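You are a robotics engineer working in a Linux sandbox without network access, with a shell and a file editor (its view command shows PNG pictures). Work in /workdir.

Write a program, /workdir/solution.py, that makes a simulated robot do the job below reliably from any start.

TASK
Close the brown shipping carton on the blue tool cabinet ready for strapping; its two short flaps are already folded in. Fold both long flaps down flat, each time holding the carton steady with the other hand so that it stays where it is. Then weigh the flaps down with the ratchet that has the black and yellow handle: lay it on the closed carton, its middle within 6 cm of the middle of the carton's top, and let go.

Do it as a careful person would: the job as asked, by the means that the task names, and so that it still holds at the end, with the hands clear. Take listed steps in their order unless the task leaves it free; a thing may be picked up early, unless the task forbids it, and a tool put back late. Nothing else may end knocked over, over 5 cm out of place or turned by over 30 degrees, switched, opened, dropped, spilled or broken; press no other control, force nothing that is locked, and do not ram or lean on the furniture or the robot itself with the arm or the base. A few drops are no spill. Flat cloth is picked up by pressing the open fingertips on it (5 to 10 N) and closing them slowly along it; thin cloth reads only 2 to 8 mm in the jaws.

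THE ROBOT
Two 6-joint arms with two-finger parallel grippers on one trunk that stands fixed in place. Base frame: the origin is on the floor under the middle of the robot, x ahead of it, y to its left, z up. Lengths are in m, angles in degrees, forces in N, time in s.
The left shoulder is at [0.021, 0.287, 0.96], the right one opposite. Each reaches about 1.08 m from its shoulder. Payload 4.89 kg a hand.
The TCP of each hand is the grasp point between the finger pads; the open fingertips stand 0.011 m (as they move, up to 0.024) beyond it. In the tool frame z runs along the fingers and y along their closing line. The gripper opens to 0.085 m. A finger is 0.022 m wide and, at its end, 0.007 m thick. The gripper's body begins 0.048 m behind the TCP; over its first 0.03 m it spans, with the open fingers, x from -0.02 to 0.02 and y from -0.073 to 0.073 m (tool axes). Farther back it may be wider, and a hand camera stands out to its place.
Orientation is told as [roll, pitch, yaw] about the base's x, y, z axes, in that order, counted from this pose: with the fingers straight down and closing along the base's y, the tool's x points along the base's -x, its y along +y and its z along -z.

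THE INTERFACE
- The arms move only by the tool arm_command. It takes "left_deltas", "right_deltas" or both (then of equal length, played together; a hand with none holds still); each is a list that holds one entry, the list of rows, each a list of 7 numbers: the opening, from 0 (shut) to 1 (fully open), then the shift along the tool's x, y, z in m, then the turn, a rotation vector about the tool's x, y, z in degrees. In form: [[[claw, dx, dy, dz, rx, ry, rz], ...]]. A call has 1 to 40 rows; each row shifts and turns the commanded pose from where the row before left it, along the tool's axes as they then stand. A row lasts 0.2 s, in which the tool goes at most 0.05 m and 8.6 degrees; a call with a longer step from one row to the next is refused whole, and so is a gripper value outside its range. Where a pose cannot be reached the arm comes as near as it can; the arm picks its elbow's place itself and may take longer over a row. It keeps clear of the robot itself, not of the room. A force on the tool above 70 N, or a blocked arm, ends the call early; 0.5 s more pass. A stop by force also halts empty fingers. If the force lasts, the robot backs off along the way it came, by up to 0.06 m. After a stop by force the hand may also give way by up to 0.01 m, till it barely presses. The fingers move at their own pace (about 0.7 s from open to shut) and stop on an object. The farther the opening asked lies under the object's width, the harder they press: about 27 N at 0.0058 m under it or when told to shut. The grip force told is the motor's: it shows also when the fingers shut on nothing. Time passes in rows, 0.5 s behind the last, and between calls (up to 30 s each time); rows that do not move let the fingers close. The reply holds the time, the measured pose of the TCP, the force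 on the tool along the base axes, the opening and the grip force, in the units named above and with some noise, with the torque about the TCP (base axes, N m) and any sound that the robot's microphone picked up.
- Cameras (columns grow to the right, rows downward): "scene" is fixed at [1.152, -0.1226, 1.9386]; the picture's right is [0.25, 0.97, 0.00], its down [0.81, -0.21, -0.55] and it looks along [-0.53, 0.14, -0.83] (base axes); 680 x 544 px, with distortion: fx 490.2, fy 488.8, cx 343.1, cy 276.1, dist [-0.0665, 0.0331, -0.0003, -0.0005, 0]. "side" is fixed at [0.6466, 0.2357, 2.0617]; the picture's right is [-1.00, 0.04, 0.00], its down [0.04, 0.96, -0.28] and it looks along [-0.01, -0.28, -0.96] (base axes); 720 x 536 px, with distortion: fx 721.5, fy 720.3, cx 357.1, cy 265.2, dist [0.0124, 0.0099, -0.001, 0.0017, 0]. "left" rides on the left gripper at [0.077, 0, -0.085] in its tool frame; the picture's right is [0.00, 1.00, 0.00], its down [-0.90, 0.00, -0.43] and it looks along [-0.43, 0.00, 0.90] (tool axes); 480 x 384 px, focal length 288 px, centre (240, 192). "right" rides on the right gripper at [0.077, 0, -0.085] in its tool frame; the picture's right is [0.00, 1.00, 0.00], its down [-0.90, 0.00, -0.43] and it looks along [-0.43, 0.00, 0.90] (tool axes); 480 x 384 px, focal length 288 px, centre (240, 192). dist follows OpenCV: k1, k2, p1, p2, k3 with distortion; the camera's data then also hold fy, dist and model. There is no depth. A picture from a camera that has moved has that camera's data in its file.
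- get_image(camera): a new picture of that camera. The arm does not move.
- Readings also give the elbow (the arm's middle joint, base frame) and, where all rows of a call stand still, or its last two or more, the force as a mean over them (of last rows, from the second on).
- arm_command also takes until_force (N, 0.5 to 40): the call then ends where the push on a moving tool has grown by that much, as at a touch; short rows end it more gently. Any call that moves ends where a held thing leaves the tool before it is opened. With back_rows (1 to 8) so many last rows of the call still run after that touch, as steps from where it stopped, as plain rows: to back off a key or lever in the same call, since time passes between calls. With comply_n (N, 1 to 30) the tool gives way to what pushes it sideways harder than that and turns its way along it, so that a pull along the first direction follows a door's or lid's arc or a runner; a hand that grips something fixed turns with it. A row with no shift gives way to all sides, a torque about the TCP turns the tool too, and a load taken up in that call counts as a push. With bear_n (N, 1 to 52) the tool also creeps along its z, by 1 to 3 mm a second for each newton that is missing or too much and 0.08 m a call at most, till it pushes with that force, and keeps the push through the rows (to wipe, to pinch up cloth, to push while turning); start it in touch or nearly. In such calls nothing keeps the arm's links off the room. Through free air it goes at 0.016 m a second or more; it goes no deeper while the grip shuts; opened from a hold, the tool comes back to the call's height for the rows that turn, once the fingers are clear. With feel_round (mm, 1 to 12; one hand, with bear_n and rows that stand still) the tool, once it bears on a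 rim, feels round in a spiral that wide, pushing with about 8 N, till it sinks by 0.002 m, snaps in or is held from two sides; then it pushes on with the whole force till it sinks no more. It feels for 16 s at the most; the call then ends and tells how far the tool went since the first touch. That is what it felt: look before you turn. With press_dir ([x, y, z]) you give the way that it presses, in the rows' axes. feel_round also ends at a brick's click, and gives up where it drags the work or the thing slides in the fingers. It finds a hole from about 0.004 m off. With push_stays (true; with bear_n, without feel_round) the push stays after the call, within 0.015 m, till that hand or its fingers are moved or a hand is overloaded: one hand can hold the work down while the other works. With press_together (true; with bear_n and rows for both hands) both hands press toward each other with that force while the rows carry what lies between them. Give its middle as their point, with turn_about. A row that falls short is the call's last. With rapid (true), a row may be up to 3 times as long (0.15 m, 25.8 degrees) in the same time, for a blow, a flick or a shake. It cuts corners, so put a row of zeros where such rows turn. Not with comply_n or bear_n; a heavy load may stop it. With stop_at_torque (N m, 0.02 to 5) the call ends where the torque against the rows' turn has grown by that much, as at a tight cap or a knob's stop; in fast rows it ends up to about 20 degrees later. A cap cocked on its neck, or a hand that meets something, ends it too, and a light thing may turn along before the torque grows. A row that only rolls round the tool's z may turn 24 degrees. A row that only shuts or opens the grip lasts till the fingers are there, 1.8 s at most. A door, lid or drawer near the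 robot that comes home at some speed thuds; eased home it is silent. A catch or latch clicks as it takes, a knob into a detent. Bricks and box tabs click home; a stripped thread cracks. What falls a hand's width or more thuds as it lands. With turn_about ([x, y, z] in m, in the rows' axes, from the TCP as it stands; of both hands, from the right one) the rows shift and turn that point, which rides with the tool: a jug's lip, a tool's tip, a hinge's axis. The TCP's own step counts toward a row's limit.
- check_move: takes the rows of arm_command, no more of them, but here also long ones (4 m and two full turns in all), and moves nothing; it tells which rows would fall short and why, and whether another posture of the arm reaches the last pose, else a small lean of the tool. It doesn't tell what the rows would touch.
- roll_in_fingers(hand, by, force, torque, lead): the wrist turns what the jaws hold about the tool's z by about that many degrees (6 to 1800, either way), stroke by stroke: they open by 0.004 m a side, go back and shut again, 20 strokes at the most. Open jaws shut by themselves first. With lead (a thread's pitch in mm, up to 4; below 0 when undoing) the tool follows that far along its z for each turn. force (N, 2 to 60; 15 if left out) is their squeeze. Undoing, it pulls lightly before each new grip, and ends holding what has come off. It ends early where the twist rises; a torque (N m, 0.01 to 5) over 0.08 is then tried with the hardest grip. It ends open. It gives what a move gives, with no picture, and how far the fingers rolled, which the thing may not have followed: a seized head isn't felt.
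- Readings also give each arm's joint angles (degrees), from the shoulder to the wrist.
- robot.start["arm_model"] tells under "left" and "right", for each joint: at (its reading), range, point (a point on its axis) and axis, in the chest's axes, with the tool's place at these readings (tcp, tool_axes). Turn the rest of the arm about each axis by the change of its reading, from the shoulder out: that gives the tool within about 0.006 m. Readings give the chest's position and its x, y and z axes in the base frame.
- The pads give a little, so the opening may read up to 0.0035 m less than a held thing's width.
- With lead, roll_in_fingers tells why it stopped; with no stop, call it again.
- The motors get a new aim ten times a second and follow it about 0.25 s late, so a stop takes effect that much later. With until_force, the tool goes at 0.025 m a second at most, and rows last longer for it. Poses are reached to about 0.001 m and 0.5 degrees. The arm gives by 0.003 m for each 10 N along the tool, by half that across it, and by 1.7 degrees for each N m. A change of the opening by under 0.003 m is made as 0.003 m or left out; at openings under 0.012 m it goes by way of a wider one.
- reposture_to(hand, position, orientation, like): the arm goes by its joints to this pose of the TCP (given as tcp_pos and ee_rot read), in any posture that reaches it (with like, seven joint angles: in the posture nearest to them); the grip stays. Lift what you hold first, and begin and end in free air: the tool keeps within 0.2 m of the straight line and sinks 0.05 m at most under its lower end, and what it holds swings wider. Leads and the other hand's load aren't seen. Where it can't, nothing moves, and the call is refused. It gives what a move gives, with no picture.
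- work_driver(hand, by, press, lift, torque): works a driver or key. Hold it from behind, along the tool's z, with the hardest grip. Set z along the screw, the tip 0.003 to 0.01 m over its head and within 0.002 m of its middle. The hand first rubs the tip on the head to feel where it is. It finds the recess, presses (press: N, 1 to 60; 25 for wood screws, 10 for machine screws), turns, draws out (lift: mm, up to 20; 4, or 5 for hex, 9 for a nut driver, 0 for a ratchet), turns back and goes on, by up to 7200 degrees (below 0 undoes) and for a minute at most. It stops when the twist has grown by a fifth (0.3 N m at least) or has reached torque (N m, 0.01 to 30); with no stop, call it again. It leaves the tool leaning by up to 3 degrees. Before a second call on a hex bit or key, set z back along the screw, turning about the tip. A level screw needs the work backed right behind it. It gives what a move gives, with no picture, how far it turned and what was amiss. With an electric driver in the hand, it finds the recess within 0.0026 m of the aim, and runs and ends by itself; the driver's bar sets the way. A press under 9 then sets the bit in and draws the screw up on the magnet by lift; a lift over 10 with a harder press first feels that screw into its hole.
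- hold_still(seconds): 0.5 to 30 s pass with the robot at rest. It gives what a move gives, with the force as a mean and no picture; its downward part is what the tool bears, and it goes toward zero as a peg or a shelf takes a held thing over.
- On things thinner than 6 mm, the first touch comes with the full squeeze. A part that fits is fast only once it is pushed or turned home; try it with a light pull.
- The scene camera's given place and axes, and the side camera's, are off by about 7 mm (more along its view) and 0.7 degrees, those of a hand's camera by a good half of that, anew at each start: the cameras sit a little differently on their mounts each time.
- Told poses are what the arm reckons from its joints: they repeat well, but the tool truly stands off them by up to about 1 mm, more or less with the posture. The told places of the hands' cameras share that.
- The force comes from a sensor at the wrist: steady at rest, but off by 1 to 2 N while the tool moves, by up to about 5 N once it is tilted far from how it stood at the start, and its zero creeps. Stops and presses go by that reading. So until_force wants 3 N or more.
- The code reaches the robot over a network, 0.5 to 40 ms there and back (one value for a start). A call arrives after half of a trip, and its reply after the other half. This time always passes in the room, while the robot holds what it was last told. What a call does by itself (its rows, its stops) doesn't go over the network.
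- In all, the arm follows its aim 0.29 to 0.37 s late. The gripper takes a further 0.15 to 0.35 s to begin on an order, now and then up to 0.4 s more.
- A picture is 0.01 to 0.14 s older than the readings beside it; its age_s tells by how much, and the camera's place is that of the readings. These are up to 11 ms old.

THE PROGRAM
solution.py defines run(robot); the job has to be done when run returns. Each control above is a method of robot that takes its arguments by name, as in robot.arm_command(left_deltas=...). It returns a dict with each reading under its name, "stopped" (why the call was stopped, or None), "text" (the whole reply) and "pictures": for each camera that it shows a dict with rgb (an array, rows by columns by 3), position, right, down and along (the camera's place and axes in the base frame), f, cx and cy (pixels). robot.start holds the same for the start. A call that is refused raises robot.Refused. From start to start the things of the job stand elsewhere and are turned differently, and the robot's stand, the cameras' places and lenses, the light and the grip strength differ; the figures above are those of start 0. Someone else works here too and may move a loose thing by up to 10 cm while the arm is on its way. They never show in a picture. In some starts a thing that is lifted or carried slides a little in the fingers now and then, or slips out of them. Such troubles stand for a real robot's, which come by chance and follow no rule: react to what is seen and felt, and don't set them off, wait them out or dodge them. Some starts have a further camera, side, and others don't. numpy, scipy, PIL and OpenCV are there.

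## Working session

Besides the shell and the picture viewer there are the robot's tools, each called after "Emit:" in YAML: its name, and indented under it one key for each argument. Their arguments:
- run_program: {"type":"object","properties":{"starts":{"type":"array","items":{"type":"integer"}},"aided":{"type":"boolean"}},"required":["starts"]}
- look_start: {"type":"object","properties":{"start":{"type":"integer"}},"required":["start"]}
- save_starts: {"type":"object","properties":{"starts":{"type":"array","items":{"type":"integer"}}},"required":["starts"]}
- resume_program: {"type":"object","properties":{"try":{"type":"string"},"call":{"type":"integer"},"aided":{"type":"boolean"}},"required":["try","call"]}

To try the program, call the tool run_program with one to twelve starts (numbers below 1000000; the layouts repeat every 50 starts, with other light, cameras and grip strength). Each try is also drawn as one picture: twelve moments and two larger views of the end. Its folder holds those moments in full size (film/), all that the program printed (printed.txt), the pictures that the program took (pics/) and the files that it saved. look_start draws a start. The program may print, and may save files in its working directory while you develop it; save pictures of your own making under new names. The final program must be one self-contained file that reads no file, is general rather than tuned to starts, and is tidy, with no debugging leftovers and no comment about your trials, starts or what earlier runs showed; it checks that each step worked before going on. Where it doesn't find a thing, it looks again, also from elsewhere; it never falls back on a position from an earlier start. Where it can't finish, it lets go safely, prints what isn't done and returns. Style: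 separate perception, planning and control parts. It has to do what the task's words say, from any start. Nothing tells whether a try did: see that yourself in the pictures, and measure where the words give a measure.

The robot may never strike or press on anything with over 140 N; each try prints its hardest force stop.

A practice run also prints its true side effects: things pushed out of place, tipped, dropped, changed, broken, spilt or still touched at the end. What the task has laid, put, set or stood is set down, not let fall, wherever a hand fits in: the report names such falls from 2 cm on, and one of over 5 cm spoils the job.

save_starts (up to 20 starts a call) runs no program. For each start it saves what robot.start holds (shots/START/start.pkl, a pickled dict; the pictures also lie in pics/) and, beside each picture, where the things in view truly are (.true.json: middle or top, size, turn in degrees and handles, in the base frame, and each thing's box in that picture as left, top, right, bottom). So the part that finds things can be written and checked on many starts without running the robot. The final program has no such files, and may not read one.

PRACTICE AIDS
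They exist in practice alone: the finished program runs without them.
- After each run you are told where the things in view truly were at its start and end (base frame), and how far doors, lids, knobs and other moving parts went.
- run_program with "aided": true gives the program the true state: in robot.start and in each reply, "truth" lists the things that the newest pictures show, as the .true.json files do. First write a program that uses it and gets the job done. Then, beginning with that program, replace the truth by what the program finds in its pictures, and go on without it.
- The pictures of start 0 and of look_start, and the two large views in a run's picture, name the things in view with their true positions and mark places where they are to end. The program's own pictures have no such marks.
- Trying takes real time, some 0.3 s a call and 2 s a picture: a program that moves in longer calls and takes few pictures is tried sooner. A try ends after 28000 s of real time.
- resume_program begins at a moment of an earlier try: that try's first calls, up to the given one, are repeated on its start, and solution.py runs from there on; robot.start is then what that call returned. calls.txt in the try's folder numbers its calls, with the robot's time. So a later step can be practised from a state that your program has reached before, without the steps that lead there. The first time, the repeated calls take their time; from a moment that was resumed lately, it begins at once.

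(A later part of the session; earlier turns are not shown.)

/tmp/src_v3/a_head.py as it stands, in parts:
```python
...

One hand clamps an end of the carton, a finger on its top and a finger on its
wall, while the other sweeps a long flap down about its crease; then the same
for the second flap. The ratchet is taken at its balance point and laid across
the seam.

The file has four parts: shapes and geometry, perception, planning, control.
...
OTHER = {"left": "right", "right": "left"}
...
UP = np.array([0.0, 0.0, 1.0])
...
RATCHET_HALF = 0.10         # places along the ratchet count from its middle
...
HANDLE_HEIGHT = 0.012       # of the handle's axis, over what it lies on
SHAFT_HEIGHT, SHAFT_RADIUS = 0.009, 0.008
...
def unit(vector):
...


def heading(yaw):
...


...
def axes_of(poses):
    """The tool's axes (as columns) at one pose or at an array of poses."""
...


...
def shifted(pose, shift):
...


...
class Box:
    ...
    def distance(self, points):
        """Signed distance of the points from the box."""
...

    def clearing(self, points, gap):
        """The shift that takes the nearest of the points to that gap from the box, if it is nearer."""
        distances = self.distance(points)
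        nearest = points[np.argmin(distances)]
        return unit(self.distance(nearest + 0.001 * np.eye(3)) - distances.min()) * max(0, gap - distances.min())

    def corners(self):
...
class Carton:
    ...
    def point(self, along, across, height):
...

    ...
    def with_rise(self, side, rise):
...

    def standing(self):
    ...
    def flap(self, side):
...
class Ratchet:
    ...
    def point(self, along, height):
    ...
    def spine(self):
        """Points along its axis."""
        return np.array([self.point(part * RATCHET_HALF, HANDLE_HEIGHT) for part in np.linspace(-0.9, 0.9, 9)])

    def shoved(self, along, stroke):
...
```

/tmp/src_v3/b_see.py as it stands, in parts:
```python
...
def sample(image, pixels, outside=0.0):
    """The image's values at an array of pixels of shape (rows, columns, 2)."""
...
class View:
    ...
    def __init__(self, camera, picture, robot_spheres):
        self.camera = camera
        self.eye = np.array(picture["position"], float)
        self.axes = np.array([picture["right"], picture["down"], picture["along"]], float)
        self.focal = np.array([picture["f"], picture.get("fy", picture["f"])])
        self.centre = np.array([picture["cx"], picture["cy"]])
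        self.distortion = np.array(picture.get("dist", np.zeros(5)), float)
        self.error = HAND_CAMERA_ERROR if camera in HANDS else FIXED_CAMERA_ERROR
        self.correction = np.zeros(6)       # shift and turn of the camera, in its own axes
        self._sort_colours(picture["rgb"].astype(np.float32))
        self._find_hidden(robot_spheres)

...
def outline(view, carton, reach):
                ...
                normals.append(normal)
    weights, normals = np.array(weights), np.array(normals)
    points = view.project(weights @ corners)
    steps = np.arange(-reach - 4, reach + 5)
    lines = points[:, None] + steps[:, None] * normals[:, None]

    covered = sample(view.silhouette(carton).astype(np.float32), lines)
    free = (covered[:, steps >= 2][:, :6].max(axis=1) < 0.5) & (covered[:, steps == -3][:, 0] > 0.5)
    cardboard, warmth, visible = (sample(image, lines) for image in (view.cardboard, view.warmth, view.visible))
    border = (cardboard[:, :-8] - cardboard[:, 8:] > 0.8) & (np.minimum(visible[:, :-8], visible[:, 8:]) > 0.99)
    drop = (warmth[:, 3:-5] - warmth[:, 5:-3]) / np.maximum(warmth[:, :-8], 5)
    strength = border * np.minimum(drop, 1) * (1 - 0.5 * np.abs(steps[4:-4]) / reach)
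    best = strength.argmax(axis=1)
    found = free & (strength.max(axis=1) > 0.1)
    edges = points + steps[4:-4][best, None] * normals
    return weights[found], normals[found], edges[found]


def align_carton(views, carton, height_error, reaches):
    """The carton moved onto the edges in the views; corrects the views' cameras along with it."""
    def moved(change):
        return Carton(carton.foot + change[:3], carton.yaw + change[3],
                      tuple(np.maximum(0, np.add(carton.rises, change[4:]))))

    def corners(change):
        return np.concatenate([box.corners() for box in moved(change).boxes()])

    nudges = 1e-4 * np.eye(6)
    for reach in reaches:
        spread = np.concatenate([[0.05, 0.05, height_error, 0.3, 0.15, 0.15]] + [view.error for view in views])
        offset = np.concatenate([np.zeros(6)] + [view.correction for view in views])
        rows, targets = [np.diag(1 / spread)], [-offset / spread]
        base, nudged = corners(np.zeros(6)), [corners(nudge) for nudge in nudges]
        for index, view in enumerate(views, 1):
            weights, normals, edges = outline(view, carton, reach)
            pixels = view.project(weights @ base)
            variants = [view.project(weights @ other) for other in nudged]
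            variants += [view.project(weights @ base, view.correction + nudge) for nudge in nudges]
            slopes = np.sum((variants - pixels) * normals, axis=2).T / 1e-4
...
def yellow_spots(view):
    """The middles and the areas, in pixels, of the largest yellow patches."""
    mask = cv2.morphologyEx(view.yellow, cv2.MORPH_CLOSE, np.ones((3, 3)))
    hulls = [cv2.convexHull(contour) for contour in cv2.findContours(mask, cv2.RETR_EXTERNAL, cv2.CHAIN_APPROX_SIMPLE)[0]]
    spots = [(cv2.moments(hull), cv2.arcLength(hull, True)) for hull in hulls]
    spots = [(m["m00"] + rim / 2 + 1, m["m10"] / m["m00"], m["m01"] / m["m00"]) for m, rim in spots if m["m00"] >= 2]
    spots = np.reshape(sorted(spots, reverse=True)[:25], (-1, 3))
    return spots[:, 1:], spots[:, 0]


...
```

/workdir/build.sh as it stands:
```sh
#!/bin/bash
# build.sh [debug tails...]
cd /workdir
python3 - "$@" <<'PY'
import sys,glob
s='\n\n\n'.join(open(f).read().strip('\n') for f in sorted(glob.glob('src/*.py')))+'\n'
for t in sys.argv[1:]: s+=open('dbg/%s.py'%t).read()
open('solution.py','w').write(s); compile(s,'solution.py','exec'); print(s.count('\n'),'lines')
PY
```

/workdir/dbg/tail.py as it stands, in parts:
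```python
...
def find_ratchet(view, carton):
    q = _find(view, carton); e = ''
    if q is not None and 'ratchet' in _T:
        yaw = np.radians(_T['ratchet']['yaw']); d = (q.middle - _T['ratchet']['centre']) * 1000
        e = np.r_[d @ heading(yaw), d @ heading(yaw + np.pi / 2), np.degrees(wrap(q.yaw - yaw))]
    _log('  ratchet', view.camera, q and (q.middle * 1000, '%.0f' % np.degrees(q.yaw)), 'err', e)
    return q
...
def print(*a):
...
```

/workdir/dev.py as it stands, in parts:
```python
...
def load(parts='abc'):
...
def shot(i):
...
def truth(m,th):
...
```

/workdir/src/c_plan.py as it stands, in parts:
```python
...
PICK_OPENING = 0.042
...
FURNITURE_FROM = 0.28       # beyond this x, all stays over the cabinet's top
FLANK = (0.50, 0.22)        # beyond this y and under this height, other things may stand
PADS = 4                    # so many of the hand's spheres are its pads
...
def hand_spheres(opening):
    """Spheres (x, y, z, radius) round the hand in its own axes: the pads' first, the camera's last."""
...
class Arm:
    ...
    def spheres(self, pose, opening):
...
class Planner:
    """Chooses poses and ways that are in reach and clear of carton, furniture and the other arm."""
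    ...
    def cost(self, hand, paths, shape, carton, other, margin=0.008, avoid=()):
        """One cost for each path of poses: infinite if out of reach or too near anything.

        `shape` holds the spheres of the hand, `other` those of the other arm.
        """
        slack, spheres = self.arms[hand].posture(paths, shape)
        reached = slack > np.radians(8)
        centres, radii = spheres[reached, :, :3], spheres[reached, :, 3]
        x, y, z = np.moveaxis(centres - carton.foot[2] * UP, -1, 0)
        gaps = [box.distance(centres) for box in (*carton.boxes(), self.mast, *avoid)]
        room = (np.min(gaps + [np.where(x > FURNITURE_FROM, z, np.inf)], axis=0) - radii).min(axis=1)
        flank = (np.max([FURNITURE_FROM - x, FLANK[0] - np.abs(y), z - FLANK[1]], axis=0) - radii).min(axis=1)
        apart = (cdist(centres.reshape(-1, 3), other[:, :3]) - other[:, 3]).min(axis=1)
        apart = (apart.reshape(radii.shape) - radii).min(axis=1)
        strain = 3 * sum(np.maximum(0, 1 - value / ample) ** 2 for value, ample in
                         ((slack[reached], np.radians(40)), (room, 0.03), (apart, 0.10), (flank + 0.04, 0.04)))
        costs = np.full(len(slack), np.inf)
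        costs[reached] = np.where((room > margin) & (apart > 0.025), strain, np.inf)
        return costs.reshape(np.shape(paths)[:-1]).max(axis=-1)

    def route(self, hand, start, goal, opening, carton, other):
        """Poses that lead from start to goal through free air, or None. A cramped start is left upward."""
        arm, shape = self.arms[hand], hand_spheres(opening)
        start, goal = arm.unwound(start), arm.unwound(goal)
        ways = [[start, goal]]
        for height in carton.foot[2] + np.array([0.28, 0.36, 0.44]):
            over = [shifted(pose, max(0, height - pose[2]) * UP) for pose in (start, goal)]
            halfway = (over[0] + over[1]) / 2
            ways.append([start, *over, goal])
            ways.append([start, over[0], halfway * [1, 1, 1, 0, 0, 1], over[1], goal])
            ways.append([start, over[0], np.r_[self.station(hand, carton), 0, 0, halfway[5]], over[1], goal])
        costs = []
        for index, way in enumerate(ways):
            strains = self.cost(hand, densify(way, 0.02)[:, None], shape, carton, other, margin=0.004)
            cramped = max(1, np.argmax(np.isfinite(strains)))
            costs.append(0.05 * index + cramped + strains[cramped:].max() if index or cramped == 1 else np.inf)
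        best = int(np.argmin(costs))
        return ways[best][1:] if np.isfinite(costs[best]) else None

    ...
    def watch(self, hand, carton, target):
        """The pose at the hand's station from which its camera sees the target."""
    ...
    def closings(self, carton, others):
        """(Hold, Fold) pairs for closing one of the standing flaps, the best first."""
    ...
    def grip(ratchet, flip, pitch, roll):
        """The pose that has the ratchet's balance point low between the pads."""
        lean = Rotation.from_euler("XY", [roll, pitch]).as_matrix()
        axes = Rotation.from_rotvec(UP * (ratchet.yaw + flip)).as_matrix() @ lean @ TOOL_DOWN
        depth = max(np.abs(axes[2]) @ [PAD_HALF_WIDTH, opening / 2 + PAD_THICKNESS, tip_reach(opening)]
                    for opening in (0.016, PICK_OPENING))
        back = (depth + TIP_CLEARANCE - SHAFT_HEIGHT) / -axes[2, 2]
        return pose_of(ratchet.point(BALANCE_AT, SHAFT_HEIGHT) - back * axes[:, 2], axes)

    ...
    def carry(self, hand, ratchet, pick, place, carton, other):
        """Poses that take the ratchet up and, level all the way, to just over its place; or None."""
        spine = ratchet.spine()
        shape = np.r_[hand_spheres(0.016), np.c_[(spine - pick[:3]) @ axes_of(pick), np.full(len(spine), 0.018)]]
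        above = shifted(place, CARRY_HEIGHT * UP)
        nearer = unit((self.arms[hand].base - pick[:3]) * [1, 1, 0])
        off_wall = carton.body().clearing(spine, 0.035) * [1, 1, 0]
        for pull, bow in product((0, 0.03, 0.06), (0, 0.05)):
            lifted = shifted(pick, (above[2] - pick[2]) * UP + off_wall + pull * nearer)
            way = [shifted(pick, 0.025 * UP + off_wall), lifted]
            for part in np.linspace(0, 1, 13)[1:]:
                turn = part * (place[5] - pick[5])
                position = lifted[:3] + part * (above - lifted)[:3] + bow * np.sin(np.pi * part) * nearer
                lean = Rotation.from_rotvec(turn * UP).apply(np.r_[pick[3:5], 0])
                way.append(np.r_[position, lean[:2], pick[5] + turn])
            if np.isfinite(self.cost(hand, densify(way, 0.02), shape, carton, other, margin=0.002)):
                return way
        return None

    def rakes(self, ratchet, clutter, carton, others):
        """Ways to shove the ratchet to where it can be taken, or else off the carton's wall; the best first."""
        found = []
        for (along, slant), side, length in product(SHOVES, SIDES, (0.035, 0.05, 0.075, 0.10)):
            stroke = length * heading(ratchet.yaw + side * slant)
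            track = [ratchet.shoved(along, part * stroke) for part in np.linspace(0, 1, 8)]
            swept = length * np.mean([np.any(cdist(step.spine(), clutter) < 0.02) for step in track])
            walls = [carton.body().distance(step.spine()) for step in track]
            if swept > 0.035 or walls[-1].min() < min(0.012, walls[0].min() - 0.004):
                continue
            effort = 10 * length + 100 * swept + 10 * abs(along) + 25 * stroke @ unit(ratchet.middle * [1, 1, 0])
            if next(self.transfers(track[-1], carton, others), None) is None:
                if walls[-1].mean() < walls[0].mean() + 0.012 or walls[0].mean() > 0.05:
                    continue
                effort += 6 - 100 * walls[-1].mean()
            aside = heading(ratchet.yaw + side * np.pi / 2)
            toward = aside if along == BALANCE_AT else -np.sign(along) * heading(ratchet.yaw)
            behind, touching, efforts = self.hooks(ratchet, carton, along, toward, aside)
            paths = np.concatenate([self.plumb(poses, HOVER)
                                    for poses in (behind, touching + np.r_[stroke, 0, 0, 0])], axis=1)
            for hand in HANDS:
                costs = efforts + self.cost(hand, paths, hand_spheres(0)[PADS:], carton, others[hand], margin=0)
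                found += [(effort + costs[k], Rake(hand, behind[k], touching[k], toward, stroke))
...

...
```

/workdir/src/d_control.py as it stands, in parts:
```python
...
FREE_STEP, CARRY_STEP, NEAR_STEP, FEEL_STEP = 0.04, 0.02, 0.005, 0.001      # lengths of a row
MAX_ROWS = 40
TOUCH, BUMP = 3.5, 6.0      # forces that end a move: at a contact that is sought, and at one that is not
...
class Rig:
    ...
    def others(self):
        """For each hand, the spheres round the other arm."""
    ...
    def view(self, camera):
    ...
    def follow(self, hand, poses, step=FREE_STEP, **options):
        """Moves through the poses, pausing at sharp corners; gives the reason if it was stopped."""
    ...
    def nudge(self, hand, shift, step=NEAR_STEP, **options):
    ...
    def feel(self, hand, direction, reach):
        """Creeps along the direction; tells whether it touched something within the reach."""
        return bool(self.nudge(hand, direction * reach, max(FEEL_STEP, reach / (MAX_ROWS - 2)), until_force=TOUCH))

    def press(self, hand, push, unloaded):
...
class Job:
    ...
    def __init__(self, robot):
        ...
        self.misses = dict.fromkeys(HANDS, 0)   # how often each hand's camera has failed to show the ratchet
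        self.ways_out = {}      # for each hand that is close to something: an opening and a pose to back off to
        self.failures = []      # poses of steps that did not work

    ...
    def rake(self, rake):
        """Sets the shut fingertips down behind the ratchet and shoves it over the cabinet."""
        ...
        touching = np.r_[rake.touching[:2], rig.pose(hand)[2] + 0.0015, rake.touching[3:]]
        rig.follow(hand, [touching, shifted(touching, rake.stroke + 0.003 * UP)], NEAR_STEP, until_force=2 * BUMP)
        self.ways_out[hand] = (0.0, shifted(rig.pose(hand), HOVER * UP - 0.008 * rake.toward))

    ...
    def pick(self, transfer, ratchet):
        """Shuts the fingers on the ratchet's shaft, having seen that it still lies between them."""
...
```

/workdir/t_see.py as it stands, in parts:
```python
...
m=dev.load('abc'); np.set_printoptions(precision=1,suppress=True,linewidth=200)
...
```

```bash
cd /workdir; python3 - <<'E'
def sub(p,*pairs):
    s=open(p).read()
    for a,b in pairs:
        assert s.count(a)==1,(p,a,s.count(a))
        s=s.replace(a,b)
    open(p,'w').write(s)
sub('src/a_head.py',
("""One hand clamps an end of the carton, a finger on its top and a finger on its
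wall, while the other sweeps a long flap down about its crease; then the same
for the second flap. The ratchet is taken at its balance point and laid across
the seam.
""","""One hand clamps an upper edge of the carton, a finger on its top and a finger on
its wall, while the other sweeps a long flap down about its crease; then the same
for the second flap. The ratchet is taken at its balance point and laid across
the seam. After a setback the robot looks again and does what is left.
"""),
("""        nearest = points[np.argmin(distances)]
        return unit(self.distance(nearest + 0.001 * np.eye(3)) - distances.min()) * max(0, gap - distances.min())
""","""        nearest, least = points[np.argmin(distances)], distances.min()
        return unit(self.distance(nearest + 0.001 * np.eye(3)) - least) * max(0, gap - least)
"""),
("""        return np.array([self.point(part * RATCHET_HALF, HANDLE_HEIGHT) for part in np.linspace(-0.9, 0.9, 9)])
""","""        return np.array([self.point(along, HANDLE_HEIGHT) for along in RATCHET_HALF * np.linspace(-0.9, 0.9, 9)])
""".replace("for along in RATCHET_HALF","\n                         for along in RATCHET_HALF").replace(") \n",")\n")),
)
sub('src/b_see.py',
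("""        self.camera = camera
""",""),
("""    cardboard, warmth, visible = (sample(image, lines) for image in (view.cardboard, view.warmth, view.visible))
    border = (cardboard[:, :-8] - cardboard[:, 8:] > 0.8) & (np.minimum(visible[:, :-8], visible[:, 8:]) > 0.99)
""","""    cardboard, warmth = sample(view.cardboard, lines), sample(view.warmth, lines)
    visible = sample(view.visible, lines) > 0.99
    border = (cardboard[:, :-8] - cardboard[:, 8:] > 0.8) & visible[:, :-8] & visible[:, 8:]
"""),
("""        spread = np.concatenate([[0.05, 0.05, height_error, 0.3, 0.15, 0.15]] + [view.error for view in views])
""",""),
("""    nudges = 1e-4 * np.eye(6)
""","""    nudges = 1e-4 * np.eye(6)
    spread = np.concatenate([[0.05, 0.05, height_error, 0.3, 0.15, 0.15]] + [view.error for view in views])
"""),
("""    hulls = [cv2.convexHull(contour) for contour in cv2.findContours(mask, cv2.RETR_EXTERNAL, cv2.CHAIN_APPROX_SIMPLE)[0]]
    spots = [(cv2.moments(hull), cv2.arcLength(hull, True)) for hull in hulls]
    spots = [(m["m00"] + rim / 2 + 1, m["m10"] / m["m00"], m["m01"] / m["m00"]) for m, rim in spots if m["m00"] >= 2]
""","""    spots = []
    for contour in cv2.findContours(mask, cv2.RETR_EXTERNAL, cv2.CHAIN_APPROX_SIMPLE)[0]:
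        hull = cv2.convexHull(contour)
        moments = cv2.moments(hull)
        if (area := moments["m00"]) >= 2:
            spots.append((area + cv2.arcLength(hull, True) / 2 + 1, moments["m10"] / area, moments["m01"] / area))
""".replace("/ 2 + 1, moments","/ 2 + 1,\n                          moments")),
)
sub('src/c_plan.py',
("""        flank = (np.max([FURNITURE_FROM - x, FLANK[0] - np.abs(y), z - FLANK[1]], axis=0) - radii).min(axis=1)
        apart = (cdist(centres.reshape(-1, 3), other[:, :3]) - other[:, 3]).min(axis=1)
        apart = (apart.reshape(radii.shape) - radii).min(axis=1)
        strain = 3 * sum(np.maximum(0, 1 - value / ample) ** 2 for value, ample in
                         ((slack[reached], np.radians(40)), (room, 0.03), (apart, 0.10), (flank + 0.04, 0.04)))
""","""        flank = (np.max([FURNITURE_FROM - x, FLANK[0] - np.abs(y), z - FLANK[1]], axis=0) - radii).min(axis=1)
        apart = (cdist(centres.reshape(-1, 3), other[:, :3]) - other[:, 3]).min(axis=1)
        apart = (apart.reshape(radii.shape) - radii).min(axis=1)
        shares = (slack[reached] / np.radians(40), room / 0.03, apart / 0.10, 1 + flank / 0.04)
        strain = 3 * sum(np.maximum(0, 1 - share) ** 2 for share in shares)
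"""),
("""            costs.append(0.05 * index + cramped + strains[cramped:].max() if index or cramped == 1 else np.inf)
""","""            allowed = index > 0 or cramped == 1
            costs.append(0.05 * index + cramped + strains[cramped:].max() if allowed else np.inf)
"""),
("""        shape = np.r_[hand_spheres(0.016), np.c_[(spine - pick[:3]) @ axes_of(pick), np.full(len(spine), 0.018)]]
""","""        load = np.c_[(spine - pick[:3]) @ axes_of(pick), np.full(len(spine), 0.018)]
        shape = np.r_[hand_spheres(2 * SHAFT_RADIUS), load]
"""),
("""                    for opening in (0.016, PICK_OPENING))""","""                    for opening in (2 * SHAFT_RADIUS, PICK_OPENING))"""),
("""        \"\"\"Ways to shove the ratchet to where it can be taken, or else off the carton's wall; the best first.\"\"\"
        found = []
""","""        \"\"\"Ways to shove the ratchet to where it can be taken, or else off the wall; the best first.\"\"\"
        shape, away = hand_spheres(0)[PADS:], unit(ratchet.middle * [1, 1, 0])
        found = []
"""),
("""25 * stroke @ unit(ratchet.middle * [1, 1, 0])""","""25 * stroke @ away"""),
("""self.cost(hand, paths, hand_spheres(0)[PADS:], carton, others[hand], margin=0)""","""self.cost(hand, paths, shape, carton, others[hand], margin=0)"""),
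("""        \"\"\"Poses with the shut fingertips behind the ratchet's shaft or an end, poses touching it, and costs.\"\"\"""",
 """        \"\"\"Poses with the shut fingertips behind a place on the ratchet, poses touching it, and costs.\"\"\""""),
)
sub('src/d_control.py',
("""        return bool(self.nudge(hand, direction * reach, max(FEEL_STEP, reach / (MAX_ROWS - 2)), until_force=TOUCH))
""","""        step = max(FEEL_STEP, reach / (MAX_ROWS - 2))
        return bool(self.nudge(hand, direction * reach, step, until_force=TOUCH))
"""),
("""      # for each hand that is close to something: an opening and a pose to back off to""","""      # for each hand close to something: an opening and a pose to back off to"""),
("""        rig.follow(hand, [touching, shifted(touching, rake.stroke + 0.003 * UP)], NEAR_STEP, until_force=2 * BUMP)
""","""        end = shifted(touching, rake.stroke + 0.003 * UP)
        rig.follow(hand, [touching, end], NEAR_STEP, until_force=2 * BUMP)
"""),
)
E
sed -i 's/view.camera, q and/"cam", q and/' dbg/tail.py; grep -n "\.camera\b" *.py dbg/*.py | head; ./build.sh; awk 'length>110{print FILENAME":"FNR": "length}' src/*.py; grep -n -A2 "def spine" src/a_head.py; sed -n '/def yellow_spots/,/return spots/p' src/b_see.py; cat t_see.py
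```

```text
solution.py:221:        self.camera = camera
1355 lines
190:    def spine(self):
191-        """Points along its axis."""
192-        return np.array([self.point(along, HANDLE_HEIGHT)
def yellow_spots(view):
    """The middles and the areas, in pixels, of the largest yellow patches."""
    mask = cv2.morphologyEx(view.yellow, cv2.MORPH_CLOSE, np.ones((3, 3)))
    spots = []
    for contour in cv2.findContours(mask, cv2.RETR_EXTERNAL, cv2.CHAIN_APPROX_SIMPLE)[0]:
        hull = cv2.convexHull(contour)
        moments = cv2.moments(hull)
        if (area := moments["m00"]) >= 2:
            spots.append((area + cv2.arcLength(hull, True) / 2 + 1,
                          moments["m10"] / area, moments["m01"] / area))
    spots = np.reshape(sorted(spots, reverse=True)[:25], (-1, 3))
    return spots[:, 1:], spots[:, 0]
import dev,time,sys,numpy as np
m=dev.load('abc'); np.set_printoptions(precision=1,suppress=True,linewidth=200)
cams=sys.argv[1].split(','); E=[]
for i in (map(int,sys.argv[2:]) if len(sys.argv)>2 else range(40)):
    s,th=dev.shot(i); c,r=dev.truth(m,th); P=m.Planner(s)
    sp=np.concatenate([P.arms[h].spheres(np.r_[s[h+'_tcp_pos'],0,0,0],0.085) for h in m.HANDS]); sp=sp[sp[:,0]>0.2]
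    t=time.time(); V=[m.View(k,p,sp) for k,p in s['pictures'].items() if k in cams]
    f=m.find_carton(V); t=time.time()-t
    if f is None: print(i,'NONE'); continue
    e=np.r_[(f.foot-c.foot)*1000,np.degrees(m.wrap(2*(f.yaw-c.yaw))/2),np.degrees(f.rises)-54.8]; E.append(e); ag=m.agreement(V,f)
    rs=[]; bad=False
    for v in V:
        q=m.find_ratchet(v,f)
        if q is None: rs.append('-')
        else:
            d=(q.middle-r.middle)*1000; a=np.degrees(m.wrap(q.yaw-r.yaw)); rs.append('%.0f,%.0f,%.0f'%(d@m.heading(r.yaw),d@m.heading(r.yaw+np.pi/2),a)); bad|=np.linalg.norm(d)>25 or abs(a)>10
    if 2<len(sys.argv)<12 or bad or ag<0.88 or np.abs(e[:3]).max()>8 or np.abs(e[3:]).max()>4 or i<6: print(i,'%.1fs'%t,e,'%.2f'%ag,rs)
print('mean',np.mean(E,0),'sd',np.std(E,0),'max',np.abs(E).max(0))
```

```bash
cd /workdir; timeout 560 python3 t_plan.py 2>&1 | sed 's/([^)]*)//g' | tr '\n' ';'
```

```text
0 7 0  28r 24l Tr ;1 7 2  40l 28l Tr ;2 6 1  32l 24r Tr ;3 6 2  24r 16l Tr ;4 7 1  39l 24l Tl ;5 6 1  16l 28l Tr ;6 5 1  13l 21r Tr ;7 5 1  38l 23l Tr ;8 4 1  19r 15l Tr ;9 5 1  40l 23l Tr ;10 4 1  5r 14l Tr ;11 6 1  20r 21l Tr ;12 3 1  15l 21r Tr ;13 4 1  16l 28l Tl ;14 4 1  29r 22l Tr ;15 4 1  38l 26l Tl ;16 4 1  27l 24l Tr ;17 4 0  32r 28l Tr ;18 7 2  27l 25l Tr ;19 6 1  16l 28l Tr ;20 7 2  30l 26l Tr ;21 7 1  29l 28l Tr ;22 3 1  6r 14l Tr ;23 3 1  14l 26l Tr ;24 4 1  12l 22l Tr ;25 5 1  28r 21l Tr ;26 5 1  39r 28l Tr ;27 5 0  24r 18l Tr ;28 4 1  14l 24r Tr ;29 6 1  27l 26l Tr ;30 4 0  24r 22l Tr ;31 5 1  28l 28l Tl ;32 6 1  34l 28r Tr ;33 4 1  30l 24r Tr ;34 3 1  16l 17r Tr ;35 6 1  39r 28l Tr ;36 4 2  20l 22r Tr ;37 6 1  28l 22r Tr ;38 5 2  19r 22l Tr ;39 7 0  39l 28l Tl ;
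```

```bash
cd /workdir; cat > t_cover.py <<'E'
import dev,time,sys,numpy as np
m=dev.load('ac'); np.set_printoptions(precision=2,suppress=True,linewidth=200)
rng=np.random.default_rng(int(sys.argv[1])); N=int(sys.argv[2]); n=0
for k in range(N):
    i=int(rng.integers(40)); s,th=dev.shot(i); c,r=dev.truth(m,th); P=m.Planner(s)
    d=0.08*np.sqrt(rng.random())*m.heading(rng.random()*7); c=m.replace(c,foot=c.foot+d,yaw=rng.random()*2*np.pi); c0=c
    oth={h:P.arms[m.OTHER[h]].spheres(P.watch(m.OTHER[h],c,c.top),0.085) for h in m.HANDS}; cnt=[]
    while c.standing():
        pl=P.closings(c,oth); cnt.append(len(pl))
        if not pl: break
        c=c.with_rise(pl[0][1].side,0)
    if min(cnt)<4: print(i,c.foot[:2],'%.0f'%(np.degrees(c.yaw)%180),cnt,flush=True)
E
python3 - <<'E'
import dev,numpy as np
m=dev.load('a'); o=[]
for i in range(40):
    s,th=dev.shot(i); c,r=dev.truth(m,th); o.append((round(c.foot[0],2),round(c.foot[1],2),int(np.degrees(c.yaw)%180),i))
print(*['%.2f,%.2f,%d(%d)'%x for x in sorted(o)])
E
(OMP_NUM_THREADS=1 OPENBLAS_NUM_THREADS=1 timeout 550 python3 t_cover.py 1 90 > /tmp/c1.txt &  sleep 2; OMP_NUM_THREADS=1 OPENBLAS_NUM_THREADS=1 timeout 550 python3 t_cover.py 2 90 > /tmp/c2.txt; wait); cat /tmp/c1.txt /tmp/c2.txt
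```

```text
0.54,-0.16,82(26) 0.57,-0.26,91(7) 0.57,-0.20,99(4) 0.59,-0.24,179(8) 0.60,-0.27,17(22) 0.60,-0.22,94(9) 0.60,-0.19,2(11) 0.60,0.11,0(28) 0.60,0.14,0(6) 0.60,0.15,0(12) 0.61,-0.24,176(3) 0.61,-0.16,78(21) 0.61,-0.04,88(39) 0.62,-0.15,90(15) 0.63,-0.15,93(1) 0.64,-0.26,23(10) 0.64,-0.14,83(31) 0.64,-0.12,101(20) 0.65,-0.31,0(34) 0.65,-0.18,0(14) 0.65,-0.17,89(13) 0.66,-0.25,99(18) 0.66,-0.22,101(16) 0.66,-0.17,5(25) 0.66,-0.16,89(19) 0.66,-0.13,80(29) 0.66,0.15,176(33) 0.67,-0.27,178(36) 0.67,-0.17,172(32) 0.67,-0.16,83(5) 0.69,0.13,14(35) 0.70,-0.22,0(37) 0.70,-0.15,23(38) 0.71,-0.20,0(2) 0.72,-0.16,93(23) 0.75,-0.16,92(24) 0.80,0.07,0(0) 0.80,0.12,0(17) 0.85,0.06,14(27) 0.85,0.09,0(30)
```

```bash
cd /workdir; timeout 500 python3 t_see.py scene,left,right,side 2>&1 | tail -12; ./build.sh
```

```text
0 1.3s [ 6.1 -0.3 -1.2  0.1 -0.3 -0.5] 0.98 ['-4,-6,-0', '-2,-9,2', '-', '-3,-9,1']
1 1.2s [ 1.1  3.8 -3.8 -0.1 -0.   0.1] 0.98 ['-', '-', '1,3,0', '-0,5,-1']
2 1.2s [ 1.1 -0.9 -0.9  0.6 -0.4  0.6] 0.99 ['-0,-3,-2', '-', '5,1,-0', '-0,2,-0']
3 1.2s [ 1.7 -0.7  1.2 -0.1  0.  -0.7] 0.99 ['-1,1,1', '-', '-8,-1,1', '-5,0,1']
4 1.2s [ 3.4 -1.5 -8.  -0.2  1.  -0.8] 0.98 ['-', '-', '6,-2,0', '2,-2,0']
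5 1.2s [ 3.9  0.8 -5.9  0.  -0.7  0.3] 0.99 ['2,-0,0', '6,5,0', '5,2,0', '4,-0,-0']
12 1.2s [ 0.1  1.  -0.7 -0.3  0.9 -0.2] 0.99 ['9,-1,-1', '-1,0,-2', '-101,8,176', '-1,1,-1']
14 1.3s [-2.2 -3.7 -8.6  0.4 -0.   0.6] 0.98 ['-7,-3,0', '-7,-5,-0', '-1,0,1', '-3,-2,0']
35 1.2s [ 7.3  2.5 -8.6 -0.5  0.3  0.8] 0.99 ['-4,-7,-1', '-', '-6,-6,1', '-6,-8,1']
mean [ 1.5 -0.5 -2.5 -0.  -0.1  0. ] sd [2.7 2.  3.  0.4 0.6 0.6] max [7.3 4.4 8.6 1.  2.1 1.6]
1355 lines
```

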